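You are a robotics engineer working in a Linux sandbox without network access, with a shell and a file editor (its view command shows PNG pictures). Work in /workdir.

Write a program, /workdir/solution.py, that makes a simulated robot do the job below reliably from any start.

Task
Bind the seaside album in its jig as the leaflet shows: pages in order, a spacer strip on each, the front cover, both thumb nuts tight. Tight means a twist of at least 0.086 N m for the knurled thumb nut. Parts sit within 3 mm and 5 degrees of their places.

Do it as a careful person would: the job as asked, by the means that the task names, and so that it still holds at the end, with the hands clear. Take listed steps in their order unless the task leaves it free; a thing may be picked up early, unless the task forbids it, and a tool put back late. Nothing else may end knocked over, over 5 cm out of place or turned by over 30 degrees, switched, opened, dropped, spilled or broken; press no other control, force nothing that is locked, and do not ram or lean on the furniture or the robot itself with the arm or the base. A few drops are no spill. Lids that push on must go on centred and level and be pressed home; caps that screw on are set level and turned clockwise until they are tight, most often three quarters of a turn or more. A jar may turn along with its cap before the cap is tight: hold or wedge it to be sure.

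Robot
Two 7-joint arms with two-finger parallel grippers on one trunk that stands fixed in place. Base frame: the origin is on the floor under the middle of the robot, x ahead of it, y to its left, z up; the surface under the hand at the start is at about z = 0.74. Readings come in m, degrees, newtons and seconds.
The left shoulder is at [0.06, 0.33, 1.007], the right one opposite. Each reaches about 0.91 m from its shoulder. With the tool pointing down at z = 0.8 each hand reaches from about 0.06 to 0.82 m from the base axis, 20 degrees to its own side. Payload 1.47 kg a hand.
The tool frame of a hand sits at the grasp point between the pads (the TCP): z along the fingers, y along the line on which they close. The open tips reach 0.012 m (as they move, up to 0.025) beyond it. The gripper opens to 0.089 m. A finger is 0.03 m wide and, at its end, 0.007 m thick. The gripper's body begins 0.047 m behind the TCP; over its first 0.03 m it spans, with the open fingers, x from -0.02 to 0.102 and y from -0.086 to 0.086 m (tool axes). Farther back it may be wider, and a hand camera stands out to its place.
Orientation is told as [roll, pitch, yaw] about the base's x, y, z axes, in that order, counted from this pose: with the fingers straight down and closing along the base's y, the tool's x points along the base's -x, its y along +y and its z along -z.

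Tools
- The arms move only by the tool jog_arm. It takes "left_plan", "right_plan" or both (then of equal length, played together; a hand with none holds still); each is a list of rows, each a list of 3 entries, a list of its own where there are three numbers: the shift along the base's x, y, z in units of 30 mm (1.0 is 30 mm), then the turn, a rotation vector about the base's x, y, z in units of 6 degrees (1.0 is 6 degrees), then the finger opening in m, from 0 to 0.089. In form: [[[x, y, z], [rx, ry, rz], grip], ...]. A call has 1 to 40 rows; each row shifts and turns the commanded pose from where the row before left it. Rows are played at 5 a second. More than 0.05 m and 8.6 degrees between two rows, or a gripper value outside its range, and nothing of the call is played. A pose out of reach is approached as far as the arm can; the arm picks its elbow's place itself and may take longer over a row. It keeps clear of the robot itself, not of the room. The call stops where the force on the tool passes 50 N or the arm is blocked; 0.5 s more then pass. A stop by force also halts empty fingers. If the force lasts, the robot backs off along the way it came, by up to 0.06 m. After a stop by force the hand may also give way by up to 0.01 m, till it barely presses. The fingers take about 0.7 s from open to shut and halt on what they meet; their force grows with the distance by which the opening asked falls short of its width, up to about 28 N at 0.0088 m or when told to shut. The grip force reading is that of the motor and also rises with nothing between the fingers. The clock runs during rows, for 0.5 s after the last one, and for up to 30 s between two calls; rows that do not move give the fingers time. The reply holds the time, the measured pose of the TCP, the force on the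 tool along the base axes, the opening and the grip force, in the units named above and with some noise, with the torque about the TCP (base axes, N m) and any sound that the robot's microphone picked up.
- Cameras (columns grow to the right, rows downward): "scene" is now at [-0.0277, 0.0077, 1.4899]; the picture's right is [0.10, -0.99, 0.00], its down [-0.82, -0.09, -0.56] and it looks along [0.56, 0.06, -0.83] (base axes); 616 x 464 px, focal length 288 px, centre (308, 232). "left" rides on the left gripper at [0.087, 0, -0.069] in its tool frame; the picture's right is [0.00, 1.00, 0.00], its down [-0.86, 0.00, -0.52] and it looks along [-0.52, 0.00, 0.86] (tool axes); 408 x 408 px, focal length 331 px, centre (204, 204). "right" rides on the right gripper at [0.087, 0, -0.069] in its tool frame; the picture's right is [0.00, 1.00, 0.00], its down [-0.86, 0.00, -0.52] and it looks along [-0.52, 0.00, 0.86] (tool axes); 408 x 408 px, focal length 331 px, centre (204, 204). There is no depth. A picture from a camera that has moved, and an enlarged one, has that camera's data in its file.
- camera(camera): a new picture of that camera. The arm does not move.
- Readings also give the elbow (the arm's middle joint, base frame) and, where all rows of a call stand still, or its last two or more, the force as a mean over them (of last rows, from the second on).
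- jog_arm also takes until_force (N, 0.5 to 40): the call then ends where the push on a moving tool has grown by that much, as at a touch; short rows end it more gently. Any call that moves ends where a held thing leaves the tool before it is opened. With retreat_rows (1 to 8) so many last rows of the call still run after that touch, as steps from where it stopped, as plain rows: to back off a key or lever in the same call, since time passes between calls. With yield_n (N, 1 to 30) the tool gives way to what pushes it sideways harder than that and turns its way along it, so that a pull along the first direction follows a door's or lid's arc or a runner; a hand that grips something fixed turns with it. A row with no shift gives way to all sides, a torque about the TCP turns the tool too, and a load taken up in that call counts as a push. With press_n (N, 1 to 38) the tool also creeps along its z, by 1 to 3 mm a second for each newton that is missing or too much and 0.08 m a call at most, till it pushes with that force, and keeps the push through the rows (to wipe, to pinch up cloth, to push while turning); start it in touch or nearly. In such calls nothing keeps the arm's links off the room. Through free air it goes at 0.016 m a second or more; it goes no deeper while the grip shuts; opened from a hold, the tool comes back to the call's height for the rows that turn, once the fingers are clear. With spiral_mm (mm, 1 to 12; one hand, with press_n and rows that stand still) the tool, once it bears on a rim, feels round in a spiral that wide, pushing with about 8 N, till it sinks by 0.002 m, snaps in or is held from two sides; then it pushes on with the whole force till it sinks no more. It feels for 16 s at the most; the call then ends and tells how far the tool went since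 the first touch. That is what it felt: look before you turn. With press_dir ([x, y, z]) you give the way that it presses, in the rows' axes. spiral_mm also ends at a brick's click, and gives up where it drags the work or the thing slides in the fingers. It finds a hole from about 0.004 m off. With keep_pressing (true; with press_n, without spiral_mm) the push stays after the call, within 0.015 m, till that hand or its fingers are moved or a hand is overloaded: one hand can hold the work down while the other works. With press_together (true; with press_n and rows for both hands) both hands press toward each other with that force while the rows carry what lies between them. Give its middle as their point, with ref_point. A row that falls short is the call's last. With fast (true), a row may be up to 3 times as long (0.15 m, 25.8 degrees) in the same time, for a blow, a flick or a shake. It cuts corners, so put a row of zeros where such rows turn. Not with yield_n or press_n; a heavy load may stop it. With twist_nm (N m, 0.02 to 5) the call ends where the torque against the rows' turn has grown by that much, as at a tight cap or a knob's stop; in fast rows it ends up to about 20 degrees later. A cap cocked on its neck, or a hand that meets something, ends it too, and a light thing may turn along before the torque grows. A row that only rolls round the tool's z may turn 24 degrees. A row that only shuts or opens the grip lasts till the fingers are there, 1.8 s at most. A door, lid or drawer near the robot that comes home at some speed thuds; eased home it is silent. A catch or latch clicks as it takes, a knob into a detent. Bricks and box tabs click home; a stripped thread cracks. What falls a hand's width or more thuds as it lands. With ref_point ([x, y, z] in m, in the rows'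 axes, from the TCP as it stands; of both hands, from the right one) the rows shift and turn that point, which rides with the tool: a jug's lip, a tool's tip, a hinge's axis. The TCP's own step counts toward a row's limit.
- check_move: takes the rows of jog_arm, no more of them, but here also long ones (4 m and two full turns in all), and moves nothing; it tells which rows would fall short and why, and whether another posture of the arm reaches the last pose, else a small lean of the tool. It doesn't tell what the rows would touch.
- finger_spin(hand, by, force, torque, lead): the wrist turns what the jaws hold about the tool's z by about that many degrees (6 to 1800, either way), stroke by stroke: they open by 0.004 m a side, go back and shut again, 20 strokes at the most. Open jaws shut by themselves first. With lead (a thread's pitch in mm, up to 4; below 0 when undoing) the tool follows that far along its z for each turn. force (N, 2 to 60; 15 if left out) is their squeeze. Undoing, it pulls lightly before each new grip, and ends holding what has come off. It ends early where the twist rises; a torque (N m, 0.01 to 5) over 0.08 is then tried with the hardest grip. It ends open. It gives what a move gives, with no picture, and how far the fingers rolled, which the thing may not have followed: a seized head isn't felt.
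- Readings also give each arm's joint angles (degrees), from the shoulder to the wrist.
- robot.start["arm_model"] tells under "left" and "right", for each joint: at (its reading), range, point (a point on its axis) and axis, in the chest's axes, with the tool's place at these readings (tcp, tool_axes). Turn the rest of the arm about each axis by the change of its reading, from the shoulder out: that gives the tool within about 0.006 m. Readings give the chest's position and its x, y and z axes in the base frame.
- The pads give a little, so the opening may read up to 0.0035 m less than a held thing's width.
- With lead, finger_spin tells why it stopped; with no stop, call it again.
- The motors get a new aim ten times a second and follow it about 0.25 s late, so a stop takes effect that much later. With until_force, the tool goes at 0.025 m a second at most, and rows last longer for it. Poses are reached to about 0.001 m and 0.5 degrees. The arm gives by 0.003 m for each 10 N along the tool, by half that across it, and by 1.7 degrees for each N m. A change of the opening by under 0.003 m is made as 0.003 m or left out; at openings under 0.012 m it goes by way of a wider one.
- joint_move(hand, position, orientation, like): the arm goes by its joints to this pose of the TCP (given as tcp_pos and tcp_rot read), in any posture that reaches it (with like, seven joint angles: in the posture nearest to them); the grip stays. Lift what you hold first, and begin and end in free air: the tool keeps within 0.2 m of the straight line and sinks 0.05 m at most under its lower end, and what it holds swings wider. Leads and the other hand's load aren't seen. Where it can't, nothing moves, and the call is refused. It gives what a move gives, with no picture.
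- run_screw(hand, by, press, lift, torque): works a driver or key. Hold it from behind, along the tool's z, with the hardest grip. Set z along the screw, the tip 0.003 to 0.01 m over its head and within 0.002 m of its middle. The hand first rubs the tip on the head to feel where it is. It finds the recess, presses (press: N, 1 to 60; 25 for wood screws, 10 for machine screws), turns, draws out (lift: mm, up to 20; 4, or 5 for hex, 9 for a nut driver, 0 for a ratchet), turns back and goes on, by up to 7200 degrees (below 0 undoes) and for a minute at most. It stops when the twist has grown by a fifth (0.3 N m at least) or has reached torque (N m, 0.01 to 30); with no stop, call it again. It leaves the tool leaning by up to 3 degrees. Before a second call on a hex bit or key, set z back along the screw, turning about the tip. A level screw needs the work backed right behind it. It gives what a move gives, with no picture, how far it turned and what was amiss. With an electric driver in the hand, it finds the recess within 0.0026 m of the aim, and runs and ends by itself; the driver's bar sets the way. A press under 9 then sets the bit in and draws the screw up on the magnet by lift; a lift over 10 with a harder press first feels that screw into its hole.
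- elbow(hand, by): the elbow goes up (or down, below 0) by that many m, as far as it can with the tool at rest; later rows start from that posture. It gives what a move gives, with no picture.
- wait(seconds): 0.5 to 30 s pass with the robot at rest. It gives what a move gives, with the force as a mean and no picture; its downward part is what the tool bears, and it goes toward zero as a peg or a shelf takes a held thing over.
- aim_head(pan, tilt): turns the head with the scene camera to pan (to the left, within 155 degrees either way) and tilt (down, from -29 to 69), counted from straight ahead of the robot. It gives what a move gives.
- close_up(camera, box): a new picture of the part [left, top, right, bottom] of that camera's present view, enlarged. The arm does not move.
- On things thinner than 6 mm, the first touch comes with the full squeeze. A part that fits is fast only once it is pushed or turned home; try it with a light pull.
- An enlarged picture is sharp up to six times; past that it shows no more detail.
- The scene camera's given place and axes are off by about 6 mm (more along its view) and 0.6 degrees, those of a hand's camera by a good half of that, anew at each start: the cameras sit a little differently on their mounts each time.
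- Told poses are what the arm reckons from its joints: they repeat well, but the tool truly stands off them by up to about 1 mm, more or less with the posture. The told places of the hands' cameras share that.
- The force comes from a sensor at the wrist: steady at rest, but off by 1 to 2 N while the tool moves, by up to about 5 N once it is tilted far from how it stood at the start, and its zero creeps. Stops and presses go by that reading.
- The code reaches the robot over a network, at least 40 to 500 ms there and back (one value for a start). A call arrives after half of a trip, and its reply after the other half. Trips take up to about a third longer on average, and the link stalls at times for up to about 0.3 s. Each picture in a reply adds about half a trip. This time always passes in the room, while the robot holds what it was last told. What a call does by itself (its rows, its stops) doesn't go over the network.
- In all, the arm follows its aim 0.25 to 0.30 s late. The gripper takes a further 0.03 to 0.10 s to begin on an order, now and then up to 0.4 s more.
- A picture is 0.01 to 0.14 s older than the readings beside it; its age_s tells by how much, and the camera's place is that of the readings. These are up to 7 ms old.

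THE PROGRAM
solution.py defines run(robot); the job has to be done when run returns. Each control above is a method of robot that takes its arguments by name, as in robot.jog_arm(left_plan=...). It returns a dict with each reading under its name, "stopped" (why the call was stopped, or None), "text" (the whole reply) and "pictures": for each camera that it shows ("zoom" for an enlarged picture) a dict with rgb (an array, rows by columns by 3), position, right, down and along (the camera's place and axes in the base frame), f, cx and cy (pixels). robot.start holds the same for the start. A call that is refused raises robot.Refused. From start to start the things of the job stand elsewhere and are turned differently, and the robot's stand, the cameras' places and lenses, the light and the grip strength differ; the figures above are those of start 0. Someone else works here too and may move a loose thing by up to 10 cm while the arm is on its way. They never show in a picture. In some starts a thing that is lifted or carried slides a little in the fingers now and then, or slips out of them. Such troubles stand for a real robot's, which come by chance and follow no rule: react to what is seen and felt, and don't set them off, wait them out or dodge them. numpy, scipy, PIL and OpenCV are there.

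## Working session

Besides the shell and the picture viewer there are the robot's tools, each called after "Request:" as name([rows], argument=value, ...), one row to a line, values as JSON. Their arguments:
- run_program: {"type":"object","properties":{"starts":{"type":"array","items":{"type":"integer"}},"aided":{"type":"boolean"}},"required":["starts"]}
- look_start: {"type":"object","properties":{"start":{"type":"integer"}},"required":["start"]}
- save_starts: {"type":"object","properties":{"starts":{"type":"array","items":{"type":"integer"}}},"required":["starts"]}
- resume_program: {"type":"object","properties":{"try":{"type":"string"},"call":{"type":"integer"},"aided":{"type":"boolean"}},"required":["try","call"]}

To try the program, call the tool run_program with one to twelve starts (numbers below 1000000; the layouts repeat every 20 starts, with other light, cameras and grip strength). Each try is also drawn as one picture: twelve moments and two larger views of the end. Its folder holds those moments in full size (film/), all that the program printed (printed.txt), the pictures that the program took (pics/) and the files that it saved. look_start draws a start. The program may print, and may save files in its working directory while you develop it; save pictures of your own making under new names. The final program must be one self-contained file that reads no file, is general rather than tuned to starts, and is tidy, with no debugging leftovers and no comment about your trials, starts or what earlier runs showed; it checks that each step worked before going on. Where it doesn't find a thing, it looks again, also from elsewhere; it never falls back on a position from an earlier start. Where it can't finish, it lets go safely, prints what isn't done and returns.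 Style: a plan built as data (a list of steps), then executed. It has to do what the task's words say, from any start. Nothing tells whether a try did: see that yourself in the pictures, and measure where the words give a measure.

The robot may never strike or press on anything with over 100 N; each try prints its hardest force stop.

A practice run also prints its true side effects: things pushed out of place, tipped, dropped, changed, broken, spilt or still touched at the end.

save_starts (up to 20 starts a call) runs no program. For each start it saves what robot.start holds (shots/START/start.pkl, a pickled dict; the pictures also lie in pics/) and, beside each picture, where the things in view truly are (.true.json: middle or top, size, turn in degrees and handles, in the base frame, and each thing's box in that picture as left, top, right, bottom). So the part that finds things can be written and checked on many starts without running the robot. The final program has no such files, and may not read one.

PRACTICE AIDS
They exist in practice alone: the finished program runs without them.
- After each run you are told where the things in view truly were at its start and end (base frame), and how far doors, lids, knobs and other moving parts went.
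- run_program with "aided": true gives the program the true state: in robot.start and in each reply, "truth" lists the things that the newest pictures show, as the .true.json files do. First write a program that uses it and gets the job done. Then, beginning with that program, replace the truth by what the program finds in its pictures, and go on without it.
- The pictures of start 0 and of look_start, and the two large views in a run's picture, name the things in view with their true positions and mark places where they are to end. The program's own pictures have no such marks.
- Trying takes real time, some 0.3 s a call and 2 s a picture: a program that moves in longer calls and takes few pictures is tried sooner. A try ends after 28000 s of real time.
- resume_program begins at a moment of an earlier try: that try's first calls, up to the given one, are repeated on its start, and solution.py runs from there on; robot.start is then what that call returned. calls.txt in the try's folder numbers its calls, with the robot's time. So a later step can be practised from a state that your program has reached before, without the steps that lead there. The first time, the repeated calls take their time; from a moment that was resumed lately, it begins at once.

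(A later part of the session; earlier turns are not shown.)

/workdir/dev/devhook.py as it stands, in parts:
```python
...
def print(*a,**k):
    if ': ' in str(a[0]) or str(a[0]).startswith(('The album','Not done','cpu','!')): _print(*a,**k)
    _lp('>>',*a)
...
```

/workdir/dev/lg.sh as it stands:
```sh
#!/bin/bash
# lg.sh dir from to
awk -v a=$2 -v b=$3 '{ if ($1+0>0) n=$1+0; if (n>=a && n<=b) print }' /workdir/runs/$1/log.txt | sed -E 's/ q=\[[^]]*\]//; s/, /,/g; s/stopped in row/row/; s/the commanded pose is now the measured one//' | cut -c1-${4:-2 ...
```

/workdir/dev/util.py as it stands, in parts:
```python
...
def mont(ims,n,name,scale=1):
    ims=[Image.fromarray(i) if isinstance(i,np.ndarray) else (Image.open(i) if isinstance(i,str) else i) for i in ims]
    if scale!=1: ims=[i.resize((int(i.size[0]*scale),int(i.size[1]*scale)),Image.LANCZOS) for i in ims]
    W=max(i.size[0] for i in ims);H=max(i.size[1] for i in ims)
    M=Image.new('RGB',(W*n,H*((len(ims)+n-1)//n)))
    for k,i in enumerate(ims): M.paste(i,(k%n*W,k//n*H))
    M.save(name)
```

Request:
run_program(starts=[3000,3003,3006,3010,3012,3018])

```text
start 3000: the program ran to its end; ended at 1031 s after 438 calls; force stops 0; side effects: none; picture: runs/026_start3000/film.png
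truly, at the start (base frame, m): whale album page middle [0.45, -0.14, 0.825], turned 90.0 degrees; spacer strip middle [0.47, 0.22, 0.762], turned -90.0 degrees; seahorse album page middle [0.45, -0.052, 0.825], turned 90.0 degrees; spacer strip middle [0.47, 0.272, 0.762], turned -90.0 degrees; octopus album page middle [0.45, -0.184, 0.825], turned 90.0 degrees; spacer strip middle [0.47, 0.324, 0.762], turned -90.0 degrees; compass album page middle [0.45, -0.096, 0.825], turned 90.0 degrees; spacer strip middle [0.47, 0.376, 0.762], turned -90.0 degrees; album front cover middle [0.45, -0.231, 0.828], turned -3.0 degrees; knurled thumb nut middle [0.345, 0.32, 0.755], turned 90.0 degrees; album back cover middle [0.45, 0.08, 0.792], turned -90.0 degrees; album project board middle [0.43, 0.08, 0.76], turned -90.0 degrees; album leaflet middle [0.711, 0.062, 0.873], turned -92.0 degrees
truly, at the end (base frame, m): whale album page middle [0.448, 0.081, 0.78], turned -91.0 degrees; spacer strip middle [0.45, 0.146, 0.781], turned -90.0 degrees; seahorse album page middle [0.45, 0.08, 0.785], turned -91.0 degrees; spacer strip middle [0.45, 0.147, 0.786], turned -90.0 degrees; album front cover middle [0.449, 0.081, 0.799], turned -91.0 degrees; knurled thumb nut middle [0.485, 0.146, 0.807], turned 72.0 degrees; knurled thumb nut middle [0.415, 0.147, 0.807], turned 84.0 degrees; cotton cloth middle [0.598, 0.619, 0.759], its own corners [[0.67, 0.731, 0.755], [0.573, 0.695, 0.741], [0.464, 0.687, 0.741], [0.644, 0.513, 0.741]], 31% lying open; album back cover middle [0.45, 0.08, 0.792], turned -90.0 degrees; album project board middle [0.43, 0.08, 0.76], turned -90.0 degrees
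! rubbing 0.0027000000000000357
! twist [-0.01 -0.01 -0.01 -0.01 -0.01] [0.   0.21 0.19] 0.2
! twist [-0.01 -0.01 -0.01  0.    0.  ] [ 0.    0.08  0.05 -0.    0.02  0.13  0.15] 0.136
The album is bound; its nuts bore twists of 0.136 and 0.200 N m.
cpu 16.4

start 3003: the program ran to its end; ended at 1200 s after 450 calls; force stops 0; side effects: none; picture: runs/026_start3003/film.png
truly, at the start (base frame, m): whale album page middle [0.4, -0.24, 0.825], turned 90.0 degrees; spacer strip middle [0.42, 0.12, 0.762], turned -90.0 degrees; seahorse album page middle [0.4, -0.152, 0.825], turned 90.0 degrees; spacer strip middle [0.42, 0.172, 0.762], turned -90.0 degrees; octopus album page middle [0.4, -0.284, 0.825], turned 90.0 degrees; spacer strip middle [0.42, 0.224, 0.762], turned -90.0 degrees; compass album page middle [0.4, -0.196, 0.825], turned 90.0 degrees; spacer strip middle [0.42, 0.276, 0.762], turned -90.0 degrees; album front cover middle [0.4, -0.331, 0.828], turned -3.0 degrees; knurled thumb nut middle [0.295, 0.14, 0.755], turned 90.0 degrees; knurled thumb nut middle [0.295, 0.22, 0.755], turned 90.0 degrees; album back cover middle [0.4, -0.02, 0.792], turned -90.0 degrees; album leaflet middle [0.664, -0.018, 0.873], turned -91.0 degrees; album project board middle [0.38, -0.02, 0.76], turned -90.0 degrees
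truly, at the end (base frame, m): whale album page middle [0.398, -0.02, 0.78], turned -91.0 degrees; spacer strip middle [0.4, 0.046, 0.781], turned -90.0 degrees; spacer strip middle [0.399, 0.046, 0.786], turned -90.0 degrees; octopus album page middle [0.399, -0.021, 0.79], turned -90.0 degrees; album front cover middle [0.401, -0.02, 0.799], turned -90.0 degrees; knurled thumb nut middle [0.435, 0.046, 0.807], turned 84.0 degrees; knurled thumb nut middle [0.365, 0.046, 0.807], turned 84.0 degrees; cotton cloth middle [0.548, 0.519, 0.759], its own corners [[0.619, 0.631, 0.755], [0.523, 0.595, 0.741], [0.414, 0.587, 0.741], [0.594, 0.413, 0.741]], 31% lying open; album back cover middle [0.4, -0.02, 0.792], turned -90.0 degrees; album project board middle [0.38, -0.02, 0.76], turned -90.0 degrees
! rubbing 0.0028999999999999027
! twist [0. 0. 0. 0. 0.] [ 0.    0.05  0.01 -0.01  0.05  0.13  0.15] 0.14
! twist [ 0.   -0.01  0.    0.    0.  ] [ 0.    0.06  0.01  0.   -0.03  0.15  0.16] 0.157
The album is bound; its nuts bore twists of 0.157 and 0.140 N m.
cpu 17.4

start 3006: the program ran to its end; ended at 998 s after 438 calls; force stops 0; side effects: none; picture: runs/026_start3006/film.png
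truly, at the start (base frame, m): whale album page middle [0.4, -0.14, 0.825], turned 90.0 degrees; spacer strip middle [0.42, 0.22, 0.762], turned -90.0 degrees; seahorse album page middle [0.4, -0.052, 0.825], turned 90.0 degrees; spacer strip middle [0.42, 0.272, 0.762], turned -90.0 degrees; octopus album page middle [0.4, -0.184, 0.825], turned 90.0 degrees; spacer strip middle [0.42, 0.324, 0.762], turned -90.0 degrees; compass album page middle [0.4, -0.096, 0.825], turned 90.0 degrees; spacer strip middle [0.42, 0.376, 0.762], turned -90.0 degrees; album front cover middle [0.4, -0.231, 0.828], turned -3.0 degrees; knurled thumb nut middle [0.295, 0.24, 0.755], turned 90.0 degrees; knurled thumb nut middle [0.295, 0.32, 0.755], turned 90.0 degrees; album back cover middle [0.4, 0.08, 0.792], turned -90.0 degrees; album project board middle [0.38, 0.08, 0.76], turned -90.0 degrees; album leaflet middle [0.661, 0.046, 0.873], turned -88.0 degrees
truly, at the end (base frame, m): whale album page middle [0.399, 0.08, 0.78], turned -91.0 degrees; spacer strip middle [0.401, 0.146, 0.781], turned -90.0 degrees; spacer strip middle [0.401, 0.146, 0.786], turned -90.0 degrees; octopus album page middle [0.4, 0.08, 0.79], turned -90.0 degrees; album front cover middle [0.4, 0.08, 0.799], turned -90.0 degrees; knurled thumb nut middle [0.435, 0.146, 0.807], turned 84.0 degrees; knurled thumb nut middle [0.365, 0.146, 0.807], turned 79.0 degrees; cotton cloth middle [0.548, 0.619, 0.759], its own corners [[0.619, 0.731, 0.755], [0.523, 0.695, 0.741], [0.414, 0.687, 0.741], [0.594, 0.513, 0.741]], 31% lying open; album back cover middle [0.4, 0.08, 0.792], turned -90.0 degrees; album project board middle [0.38, 0.08, 0.76], turned -90.0 degrees
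! twist [0.02 0.02 0.02 0.02 0.02] [0.   0.05 0.03 0.04 0.03 0.13 0.15] 0.14
! twist [0.02 0.01 0.02 0.02 0.02] [0.   0.06 0.04 0.03 0.01 0.12 0.13 0.16] 0.147
The album is bound; its nuts bore twists of 0.147 and 0.140 N m.
cpu 15.4

start 3010: the program ran to its end; ended at 1069 s after 436 calls; force stops 0; side effects: none; picture: runs/026_start3010/film.png
truly, at the start (base frame, m): whale album page middle [0.65, -0.19, 0.825], turned 90.0 degrees; spacer strip middle [0.67, 0.17, 0.762], turned -90.0 degrees; seahorse album page middle [0.65, -0.102, 0.825], turned 90.0 degrees; spacer strip middle [0.67, 0.222, 0.762], turned -90.0 degrees; octopus album page middle [0.65, -0.234, 0.825], turned 90.0 degrees; spacer strip middle [0.67, 0.274, 0.762], turned -90.0 degrees; compass album page middle [0.65, -0.146, 0.825], turned 90.0 degrees; spacer strip middle [0.67, 0.326, 0.762], turned -90.0 degrees; album front cover middle [0.65, -0.279, 0.828], turned 90.0 degrees; knurled thumb nut middle [0.563, 0.184, 0.755], turned -48.0 degrees; knurled thumb nut middle [0.545, 0.27, 0.755], turned 90.0 degrees
truly, at the end (base frame, m): whale album page middle [0.648, 0.031, 0.78], turned -91.0 degrees; spacer strip middle [0.65, 0.097, 0.781], turned -90.0 degrees; seahorse album page middle [0.649, 0.031, 0.785], turned -90.0 degrees; spacer strip middle [0.65, 0.097, 0.786], turned -90.0 degrees; octopus album page middle [0.65, 0.031, 0.79], turned -90.0 degrees; spacer strip middle [0.65, 0.097, 0.791], turned -90.0 degrees; album front cover middle [0.65, 0.03, 0.799], turned -90.0 degrees; knurled thumb nut middle [0.685, 0.096, 0.807], turned -62.0 degrees; knurled thumb nut middle [0.615, 0.097, 0.807], turned 84.0 degrees; cotton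 cloth middle [0.798, 0.569, 0.759], its own corners [[0.869, 0.681, 0.755], [0.773, 0.645, 0.741], [0.664, 0.637, 0.741], [0.844, 0.463, 0.741]], 31% lying open; album back cover middle [0.65, 0.031, 0.792], turned -90.0 degrees; album project board middle [0.63, 0.03, 0.76], turned -90.0 degrees
! rubbing 0.018199999999999994
! rubbing 0.0039000000000000146
! twist [0. 0. 0. 0. 0.] [0.   0.22 0.17] 0.195
! twist [0.   0.   0.01 0.01 0.01] [0.   0.12 0.09 0.02 0.03 0.12 0.17] 0.149
The album is bound; its nuts bore twists of 0.149 and 0.195 N m.
cpu 15.7

start 3012: the program ran to its end; ended at 1031 s after 430 calls; force stops 0; side effects: none; picture: runs/026_start3012/film.png
truly, at the start (base frame, m): whale album page middle [0.55, -0.09, 0.825], turned 90.0 degrees; spacer strip middle [0.57, 0.27, 0.762], turned -90.0 degrees; seahorse album page middle [0.55, -0.002, 0.825], turned 90.0 degrees; spacer strip middle [0.57, 0.322, 0.762], turned -90.0 degrees; octopus album page middle [0.55, -0.134, 0.825], turned 90.0 degrees; spacer strip middle [0.57, 0.374, 0.762], turned -90.0 degrees; compass album page middle [0.55, -0.046, 0.825], turned 90.0 degrees; spacer strip middle [0.57, 0.426, 0.762], turned -90.0 degrees; album front cover middle [0.55, -0.181, 0.828], turned -3.0 degrees; knurled thumb nut middle [0.445, 0.29, 0.755], turned 90.0 degrees; knurled thumb nut middle [0.461, 0.381, 0.755], turned -115.0 degrees; album back cover middle [0.55, 0.13, 0.792], turned -90.0 degrees; album project board middle [0.53, 0.13, 0.76], turned -90.0 degrees; album leaflet middle [0.811, 0.092, 0.873], turned -92.0 degrees
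truly, at the end (base frame, m): whale album page middle [0.549, 0.13, 0.78], turned -91.0 degrees; spacer strip middle [0.551, 0.196, 0.781], turned -90.0 degrees; seahorse album page middle [0.551, 0.129, 0.785], turned -90.0 degrees; spacer strip middle [0.55, 0.195, 0.786], turned -90.0 degrees; octopus album page middle [0.551, 0.129, 0.79], turned -90.0 degrees; album front cover middle [0.551, 0.13, 0.799], turned -90.0 degrees; knurled thumb nut middle [0.586, 0.195, 0.807], turned 83.0 degrees; knurled thumb nut middle [0.516, 0.196, 0.807], turned -120.0 degrees; cotton cloth middle [0.698, 0.669, 0.759], its own corners [[0.77, 0.781, 0.755], [0.673, 0.745, 0.741], [0.564, 0.737, 0.741], [0.744, 0.563, 0.741]], 31% lying open; album back cover middle [0.55, 0.13, 0.792], turned -90.0 degrees; album project board middle [0.53, 0.13, 0.76], turned -90.0 degrees
! rubbing 0.006599999999999939
! twist [0.   0.   0.   0.01 0.  ] [ 0.    0.05 -0.    0.01  0.1   0.14  0.16] 0.148
! twist [0.   0.   0.   0.01 0.01] [0.   0.14 0.15] 0.141
The album is bound; its nuts bore twists of 0.141 and 0.148 N m.
cpu 15.9

start 3018: the program ran to its end; ended at 308 s after 182 calls; force stops 0; side effects: none; picture: runs/026_start3018/film.png
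truly, at the start (base frame, m): whale album page middle [0.5, -0.29, 0.825], turned 90.0 degrees; spacer strip middle [0.52, 0.07, 0.762], turned -90.0 degrees; seahorse album page middle [0.5, -0.202, 0.825], turned 90.0 degrees; spacer strip middle [0.52, 0.122, 0.762], turned -90.0 degrees; octopus album page middle [0.5, -0.334, 0.825], turned 90.0 degrees; spacer strip middle [0.52, 0.174, 0.762], turned -90.0 degrees; compass album page middle [0.5, -0.246, 0.825], turned 90.0 degrees; spacer strip middle [0.52, 0.226, 0.762], turned -90.0 degrees; album front cover middle [0.5, -0.381, 0.828], turned -3.0 degrees; knurled thumb nut middle [0.395, 0.09, 0.755], turned 90.0 degrees; knurled thumb nut middle [0.395, 0.17, 0.755], turned 90.0 degrees; album back cover middle [0.5, -0.07, 0.792], turned -90.0 degrees; album project board middle [0.48, -0.07, 0.76], turned -90.0 degrees; album leaflet middle [0.756, -0.081, 0.873], turned -91.0 degrees
truly, at the end (base frame, m): whale album page middle [0.501, -0.068, 0.78], turned -90.0 degrees; spacer strip middle [0.5, -0.002, 0.781], turned -90.0 degrees; seahorse album page middle [0.501, -0.069, 0.785], turned -90.0 degrees; spacer strip middle [0.503, 0.029, 0.75], turned 90.0 degrees; octopus album page middle [0.5, -0.333, 0.825], turned 90.0 degrees; spacer strip middle [0.52, 0.174, 0.762], turned -90.0 degrees; compass album page middle [0.5, -0.245, 0.825], turned 90.0 degrees; spacer strip middle [0.52, 0.226, 0.762], turned -90.0 degrees; album front cover middle [0.5, -0.381, 0.828], turned -2.0 degrees; knurled thumb nut middle [0.395, 0.09, 0.755], turned 90.0 degrees; knurled thumb nut middle [0.395, 0.17, 0.755], turned 90.0 degrees; cotton cloth middle [0.648, 0.469, 0.759], its own corners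 [[0.719, 0.581, 0.755], [0.623, 0.545, 0.741], [0.514, 0.537, 0.741], [0.694, 0.363, 0.741]], 31% lying open; album back cover middle [0.501, -0.069, 0.792], turned -90.0 degrees; album project board middle [0.48, -0.07, 0.76], turned -90.0 degrees
! rubbing 0.017900000000000027
strip 2: the left arm was stopped: stopped in row 7 (left hand): the held thing left the tool; the commanded pose is now the measured one
strip 2: the fingers do not go round the part
strip 2: the fingers do not go round the part
strip 2: the fingers do not go round the part
Not done: strip 2, seating strip 2, page 3, seating page 3, strip 3, seating strip 3, page 4, seating page 4, strip 4, seating strip 4, the front cover, seating the front cover, screwing on the far nut, screwing on the near nut, tightening the far nut, tightening the near nut, taking the hands away
cpu 8.4
```

```bash
cd /workdir; awk '/== strip 2/{c++} c>=1 && c<=2' runs/026_start3018/log.txt | sed -E 's/ q=\[[^]]*\]//; s/, /,/g' | cut -c1-240 | head -60
```

```text
>> == strip 2
125 jog_a l t=225.6 p=[0.4998,-0.0038,0.8698] r=[0.1,-0.1,-179.5] F=[0.6,0.2,-0.4] T=[-0.03,0.09,-0.01] w=0.0881 g=0.0   
126 jog_a l t=227.2 p=[0.5244,0.0599,0.9631] r=[0.2,-0.1,-179.5] F=[0.4,0.1,-0.5] T=[-0.02,0.06,-0.01] w=0.0881 g=0.0   
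127 camera left 
128 jog_a l t=229.4 p=[0.5206,0.1217,0.8442] r=[0.1,-0.3,-179.9] F=[0.4,-0.2,-0.4] T=[0.03,0.07,0.0] w=0.0881 g=0.0   
129 close_up left [101,94,293,286]
>> strip at [0.5202 0.122  0.7645] [0.5208 0.1219 0.7644] 0.07313809465066481
130 jog_a l t=231.1 p=[0.5205,0.1217,0.844] r=[0.1,-0.3,-180.0] F=[0.5,-0.1,-0.5] T=[0.02,0.08,-0.01] w=0.0343 g=0.0   
131 jog_a l t=232.3 p=[0.5203,0.1222,0.7948] r=[0.0,-0.3,-180.0] F=[0.4,0.1,-0.5] T=[-0.02,0.07,-0.01] w=0.0343 g=0.0   
132 jog_a l t=234.0 p=[0.521,0.1222,0.7818] r=[0.0,-0.3,-180.0] F=[0.5,0.0,-0.4] T=[0.01,0.07,0.0] w=0.0339 g=0.0 {'until_force': 3.5}  
133 jog_a l t=235.4 p=[0.521,0.1222,0.7819] r=[0.1,-0.3,-180.0] F=[0.4,-0.1,-0.4] T=[0.02,0.08,0.0] w=0.0199 g=18.6   
134 jog_a l t=237.0 p=[0.5207,0.1219,0.7978] r=[0.1,-0.2,-180.0] F=[0.6,0.3,-0.6] T=[-0.05,0.09,0.0] w=0.0199 g=18.5 {'until_force': 15}  
135 jog_a l t=238.4 p=[0.5208,0.1222,0.8575] r=[0.0,-0.3,-180.0] F=[0.3,0.1,-0.5] T=[-0.01,0.05,-0.01] w=0.0199 g=18.6   
136 jog_a l t=240.2 p=[0.5009,-0.0028,0.8452] r=[0.4,-0.4,-179.9] F=[0.9,0.1,-0.5] T=[-0.01,0.13,0.0] w=0.0164 g=0.0  STOP stopped in row 7 (left hand): the held thing left the tool; the commanded pose is now the measured one 
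>> strip 2: the left arm was stopped: stopped in row 7 (left hand): the held thing left the tool; the commanded pose is now the measured one
137 jog_a l t=242.3 p=[0.5212,0.1222,0.8578] r=[0.1,-0.3,-179.9] F=[0.3,0.1,-0.5] T=[-0.01,0.05,-0.01] w=0.0164 g=0.3   
138 jog_a l t=243.5 p=[0.5213,0.1222,0.8577] r=[0.1,-0.3,-179.9] F=[0.4,0.0,-0.4] T=[0.01,0.07,0.0] w=0.0343 g=0.0   
139 jog_a l t=244.5 p=[0.5213,0.1222,0.8577] r=[0.1,-0.3,-179.9] F=[0.5,-0.1,-0.4] T=[0.01,0.07,0.0] w=0.0343 g=0.1   
140 jog_a l t=247.7 p=[0.4994,0.0622,0.8751] r=[-0.3,35.1,90.0] F=[0.1,-0.8,-1.0] T=[0.02,0.02,-0.02] w=0.0343 g=0.0   
141 close_up left [111,71,284,244]
>> posts [-0.3103  0.1473 -0.2642  0.1817]
>> top [ 84.6813 144.464  144.5352] [ 84.8277 144.7305 144.9141] 0.00089927716 (array(180.1834,dtype=float32),array(0.4146,dtype=float32))
>> == strip 2
142 jog_a l t=249.2 p=[0.4993,0.0623,0.875] r=[-0.3,35.0,90.1] F=[0.3,-0.7,-1.1] T=[0.01,0.05,-0.03] w=0.0885 g=0.1   
143 jog_a l t=252.4 p=[0.5246,0.0614,0.9627] r=[0.2,0.1,-179.6] F=[0.6,-0.1,-0.5] T=[0.02,0.08,-0.01] w=0.0885 g=0.1   
144 camera left 
145 jog_a l t=254.6 p=[0.5034,0.0289,0.8324] r=[0.2,-0.2,-179.6] F=[0.5,0.1,-0.5] T=[-0.01,0.08,0.0] w=0.0885 g=0.1   
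146 close_up left [101,92,294,285]
>> strip at [0.5038 0.029  0.7526] [0.5041 0.0291 0.7521] 0.5489321173553577
147 jog_a l t=256.1 p=[0.5037,0.0293,0.8327] r=[0.2,-0.2,-179.5] F=[0.3,0.2,-0.4] T=[-0.02,0.05,-0.01] w=0.0339 g=0.0   
148 jog_a l t=257.3 p=[0.5052,0.017,0.7965] r=[1.9,0.7,179.7] F=[-3.3,-9.1,18.4] T=[-0.43,0.13,-0.08] w=0.0378 g=6.6   
149 jog_a l t=258.7 p=[0.5039,0.0345,0.7765] r=[-0.5,-0.5,-179.2] F=[0.0,5.6,2.3] T=[-0.05,0.06,0.0] w=0.0355 g=0.0 {'until_force': 3.5} STOP stopped in row 4 (left hand): touch 
>> strip 2: the fingers do not go round the part
150 jog_a l t=259.7 p=[0.5039,0.0345,0.7766] r=[-0.6,-0.5,-179.2] F=[-1.2,5.9,2.2] T=[-0.01,0.05,-0.02] w=0.0351 g=0.2   
151 jog_a l t=260.9 p=[0.505,0.0302,0.7804] r=[-0.3,0.3,-179.3] F=[0.8,6.1,0.7] T=[0.0,0.1,-0.04] w=0.0351 g=0.0   
152 jog_a l t=262.1 p=[0.5028,0.0245,0.8351] r=[-0.1,0.2,-179.5] F=[0.6,-0.3,-0.3] T=[0.05,0.08,0.0] w=0.0339 g=0.0   
153 jog_a l t=265.2 p=[0.499,0.0618,0.8739] r=[-0.1,35.2,90.4] F=[-0.2,-0.9,-1.0] T=[0.03,-0.02,0.01] w=0.0339 g=0.0   
154 close_up left [111,72,285,246]
>> posts [1.4872 0.9305 1.5863 0.473 ]
>> top [ 87.3737 148.6758 148.7711] [ 86.257  147.1453 147.3629] 0.0029615434 (array(180.2136,dtype=float32),array(0.4147,dtype=float32))
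```

```bash
cd /workdir/dev; python -c "
from util import *
d='/workdir/runs/026_start3018/'
mont([d+'p129.png',d+'p144.png',d+'p146.png'],3,'/workdir/view/a.png',1.2)
"; grep -h -i -n "slip\|left the tool" /workdir/runs/*/log.txt | cut -c1-60 | head; grep -l "left the tool" /workdir/runs/*/log.txt
```

```text
75:59 jog_a l t=104.8 p=[0.4511, 0.1463, 0.8556] r=[0.0, -0.
76:>> Stopped at spacer strip 1: the left arm was stopped: s
173:136 jog_a l t=240.2 p=[0.5009, -0.0028, 0.8452] r=[0.4, 
174:>> strip 2: the left arm was stopped: stopped in row 7 (
/workdir/runs/013_start1000/log.txt
/workdir/runs/026_start3018/log.txt
```

View /workdir/view/a.png

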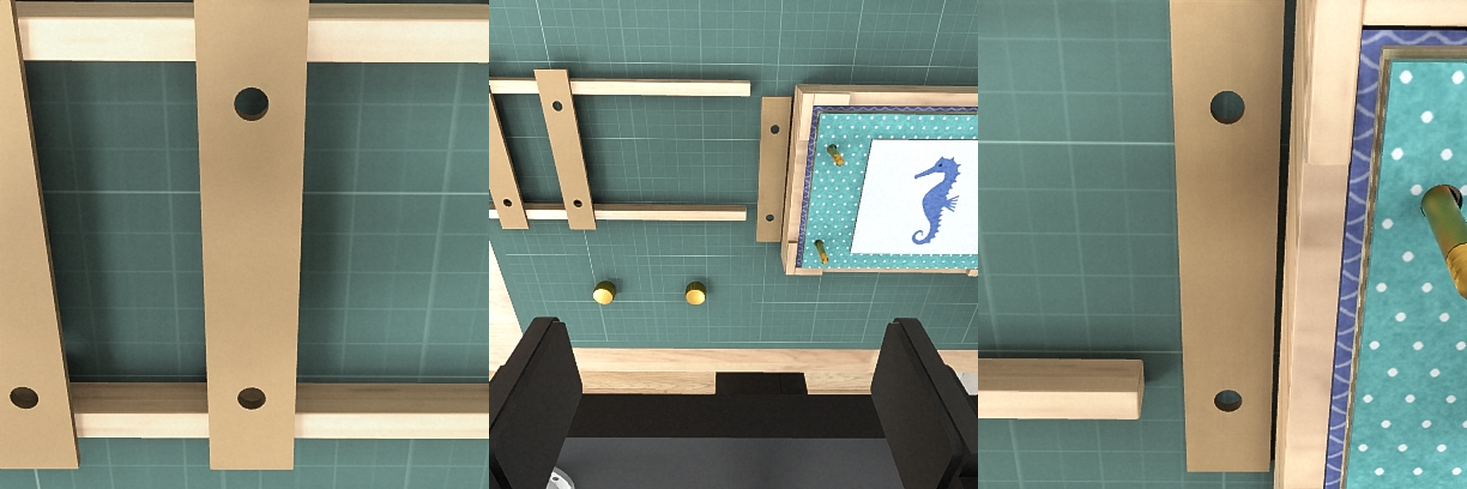

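```bash
cd /workdir; cat > dev/st.py <<'EOF'
import sys,re,glob,numpy as np
for d in sorted(sum([glob.glob(f'/workdir/runs/{a}_*') for a in sys.argv[1:]],[])):
    L=open(d+'/log.txt').read()
    def vals(p): return [[float(x) for x in (a+' '+b).split()] for a,b in re.findall(p,L)]
    c=vals(r'>> card \[([^\]]*)\] \[([^\]]*)\]'); s=vals(r'>> strip \[([^\]]*)\] \[([^\]]*)\]'); n=vals(r'>> nut \[([^\]]*)\]()')
    f=lambda v:'(%.0f %.0f %.0f|%.0f)'%(v[0]*1e3,v[1]*1e3,v[2]*1e3,v[5])
    odd=[f(v) for v in c if max(abs(np.array(v[:3])))>.0035 or abs(v[5])>1.5]
    odds=[f(v) for v in s if max(abs(np.array(v[:3])))>.002 or abs(v[5])>1.5]
    oddn=[np.round(v,1).tolist() for v in n if max(abs(np.array(v)))>1.8]
    g=[round(float(x)*1e3,1) for x in re.findall(r'>> gap (\S+)',L)]
    print(d[14:],len(c)//2,len(s),len(n),'card',*odd,'strip',*odds,'nut',*oddn,'gaps',min(g,default=0),max(g,default=0),'spirals',L.count('spiral_mm'),'left',L.count('left the tool'))
EOF
python dev/st.py 013 014 015 019 021 026; dev/lg.sh 013_start1000 55 60 200
```

```text
013_start1000 1 0 0 card strip nut gaps 0 0 spirals 0 left 2
013_start1010 1 4 0 card strip (2 1 0|0) nut gaps 0 0 spirals 0 left 0
014_start1000 3 2 0 card strip nut gaps 0 0 spirals 0 left 0
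014_start1001 5 4 2 card (-2 3 -1|3) (-2 4 -1|3) strip nut gaps 0 0 spirals 0 left 0
014_start1010 3 2 0 card strip nut gaps 0 0 spirals 0 left 0
015_start1002 5 5 0 card (4 0 -0|-1) strip nut gaps 0 0 spirals 0 left 0
015_start1003 5 5 2 card strip nut gaps 0 0 spirals 1 left 0
015_start1006 1 2 0 card strip nut gaps 0 0 spirals 0 left 0
015_start1007 5 5 2 card strip nut gaps 0 0 spirals 0 left 0
015_start1011 0 0 0 card strip nut gaps 0 0 spirals 0 left 0
015_start1014 1 1 0 card strip nut gaps 0 0 spirals 0 left 0
015_start1015 5 4 0 card strip nut gaps 0 0 spirals 0 left 0
015_start1018 0 0 0 card strip nut gaps 0 0 spirals 0 left 0
019_start1026 4 3 0 card strip nut gaps 0 0 spirals 0 left 0
019_start2012 1 0 0 card strip nut gaps 0 0 spirals 0 left 0
019_start2015 4 4 0 card strip nut gaps 0 0 spirals 0 left 0
019_start2023 5 3 0 card strip nut gaps 0 0 spirals 0 left 0
021_start1026 5 4 2 card (1 -0 -1|2) strip nut gaps 0 0 spirals 2 left 0
021_start2012 5 4 0 card (-3 13 -3|4) strip nut gaps 0 0 spirals 1 left 0
021_start2015 5 4 0 card strip nut gaps 0 0 spirals 1 left 0
021_start2023 5 4 0 card strip nut gaps 0 0 spirals 4 left 0
026_start3000 5 4 2 card (-1 4 -1|4) strip nut gaps -1.2 -0.1 spirals 2 left 0
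026_start3003 7 4 2 card strip nut gaps -0.8 0.1 spirals 2 left 0
026_start3006 5 4 2 card strip nut gaps -0.8 0.0 spirals 1 left 0
026_start3010 5 4 2 card strip nut gaps -0.3 1.2 spirals 7 left 0
026_start3012 5 4 2 card strip nut gaps -1.2 -0.2 spirals 1 left 0
026_start3018 2 1 0 card strip nut gaps -0.4 -0.2 spirals 2 left 2
55 jog_a l t=98.5 p=[0.4708,0.2202,0.8443] r=[0.1,-0.1,179.9] F=[0.5,0.3,0.0] T=[-0.07,0.08,-0.01] w=0.034 g=0.3   
56 jog_a l t=99.7 p=[0.4706,0.2211,0.7959] r=[0.1,-0.2,179.9] F=[0.7,0.0,0.1] T=[-0.02,0.11,-0.01] w=0.034 g=0.0   
57 jog_a l t=101.5 p=[0.4708,0.221,0.7846] r=[0.1,-0.1,179.9] F=[0.5,0.3,-0.1] T=[-0.05,0.08,-0.01] w=0.034 g=0.1 {'until_force': 3}  
58 jog_a l t=102.9 p=[0.4708,0.221,0.7847] r=[0.1,-0.1,179.9] F=[0.6,0.2,0.0] T=[-0.05,0.1,-0.01] w=0.0199 g=18.9   
59 jog_a l t=104.8 p=[0.4511,0.1463,0.8556] r=[0.0,-0.2,179.9] F=[0.7,0.1,-0.3] T=[-0.03,0.11,0.0] w=0.0152 g=0.1  STOP row 7 (left hand): the held thing left the tool;  
>> Stopped at spacer strip 1: the left arm was stopped: row 7 (left hand): the held thing left the tool; .
>> Not done: spacer strip 1,page 2,spacer strip 2,page 3,spacer strip 3,page 4,spacer strip 4,the front cover,the far nut,the near nut,clearing the hands
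>> cpu 3.0
```

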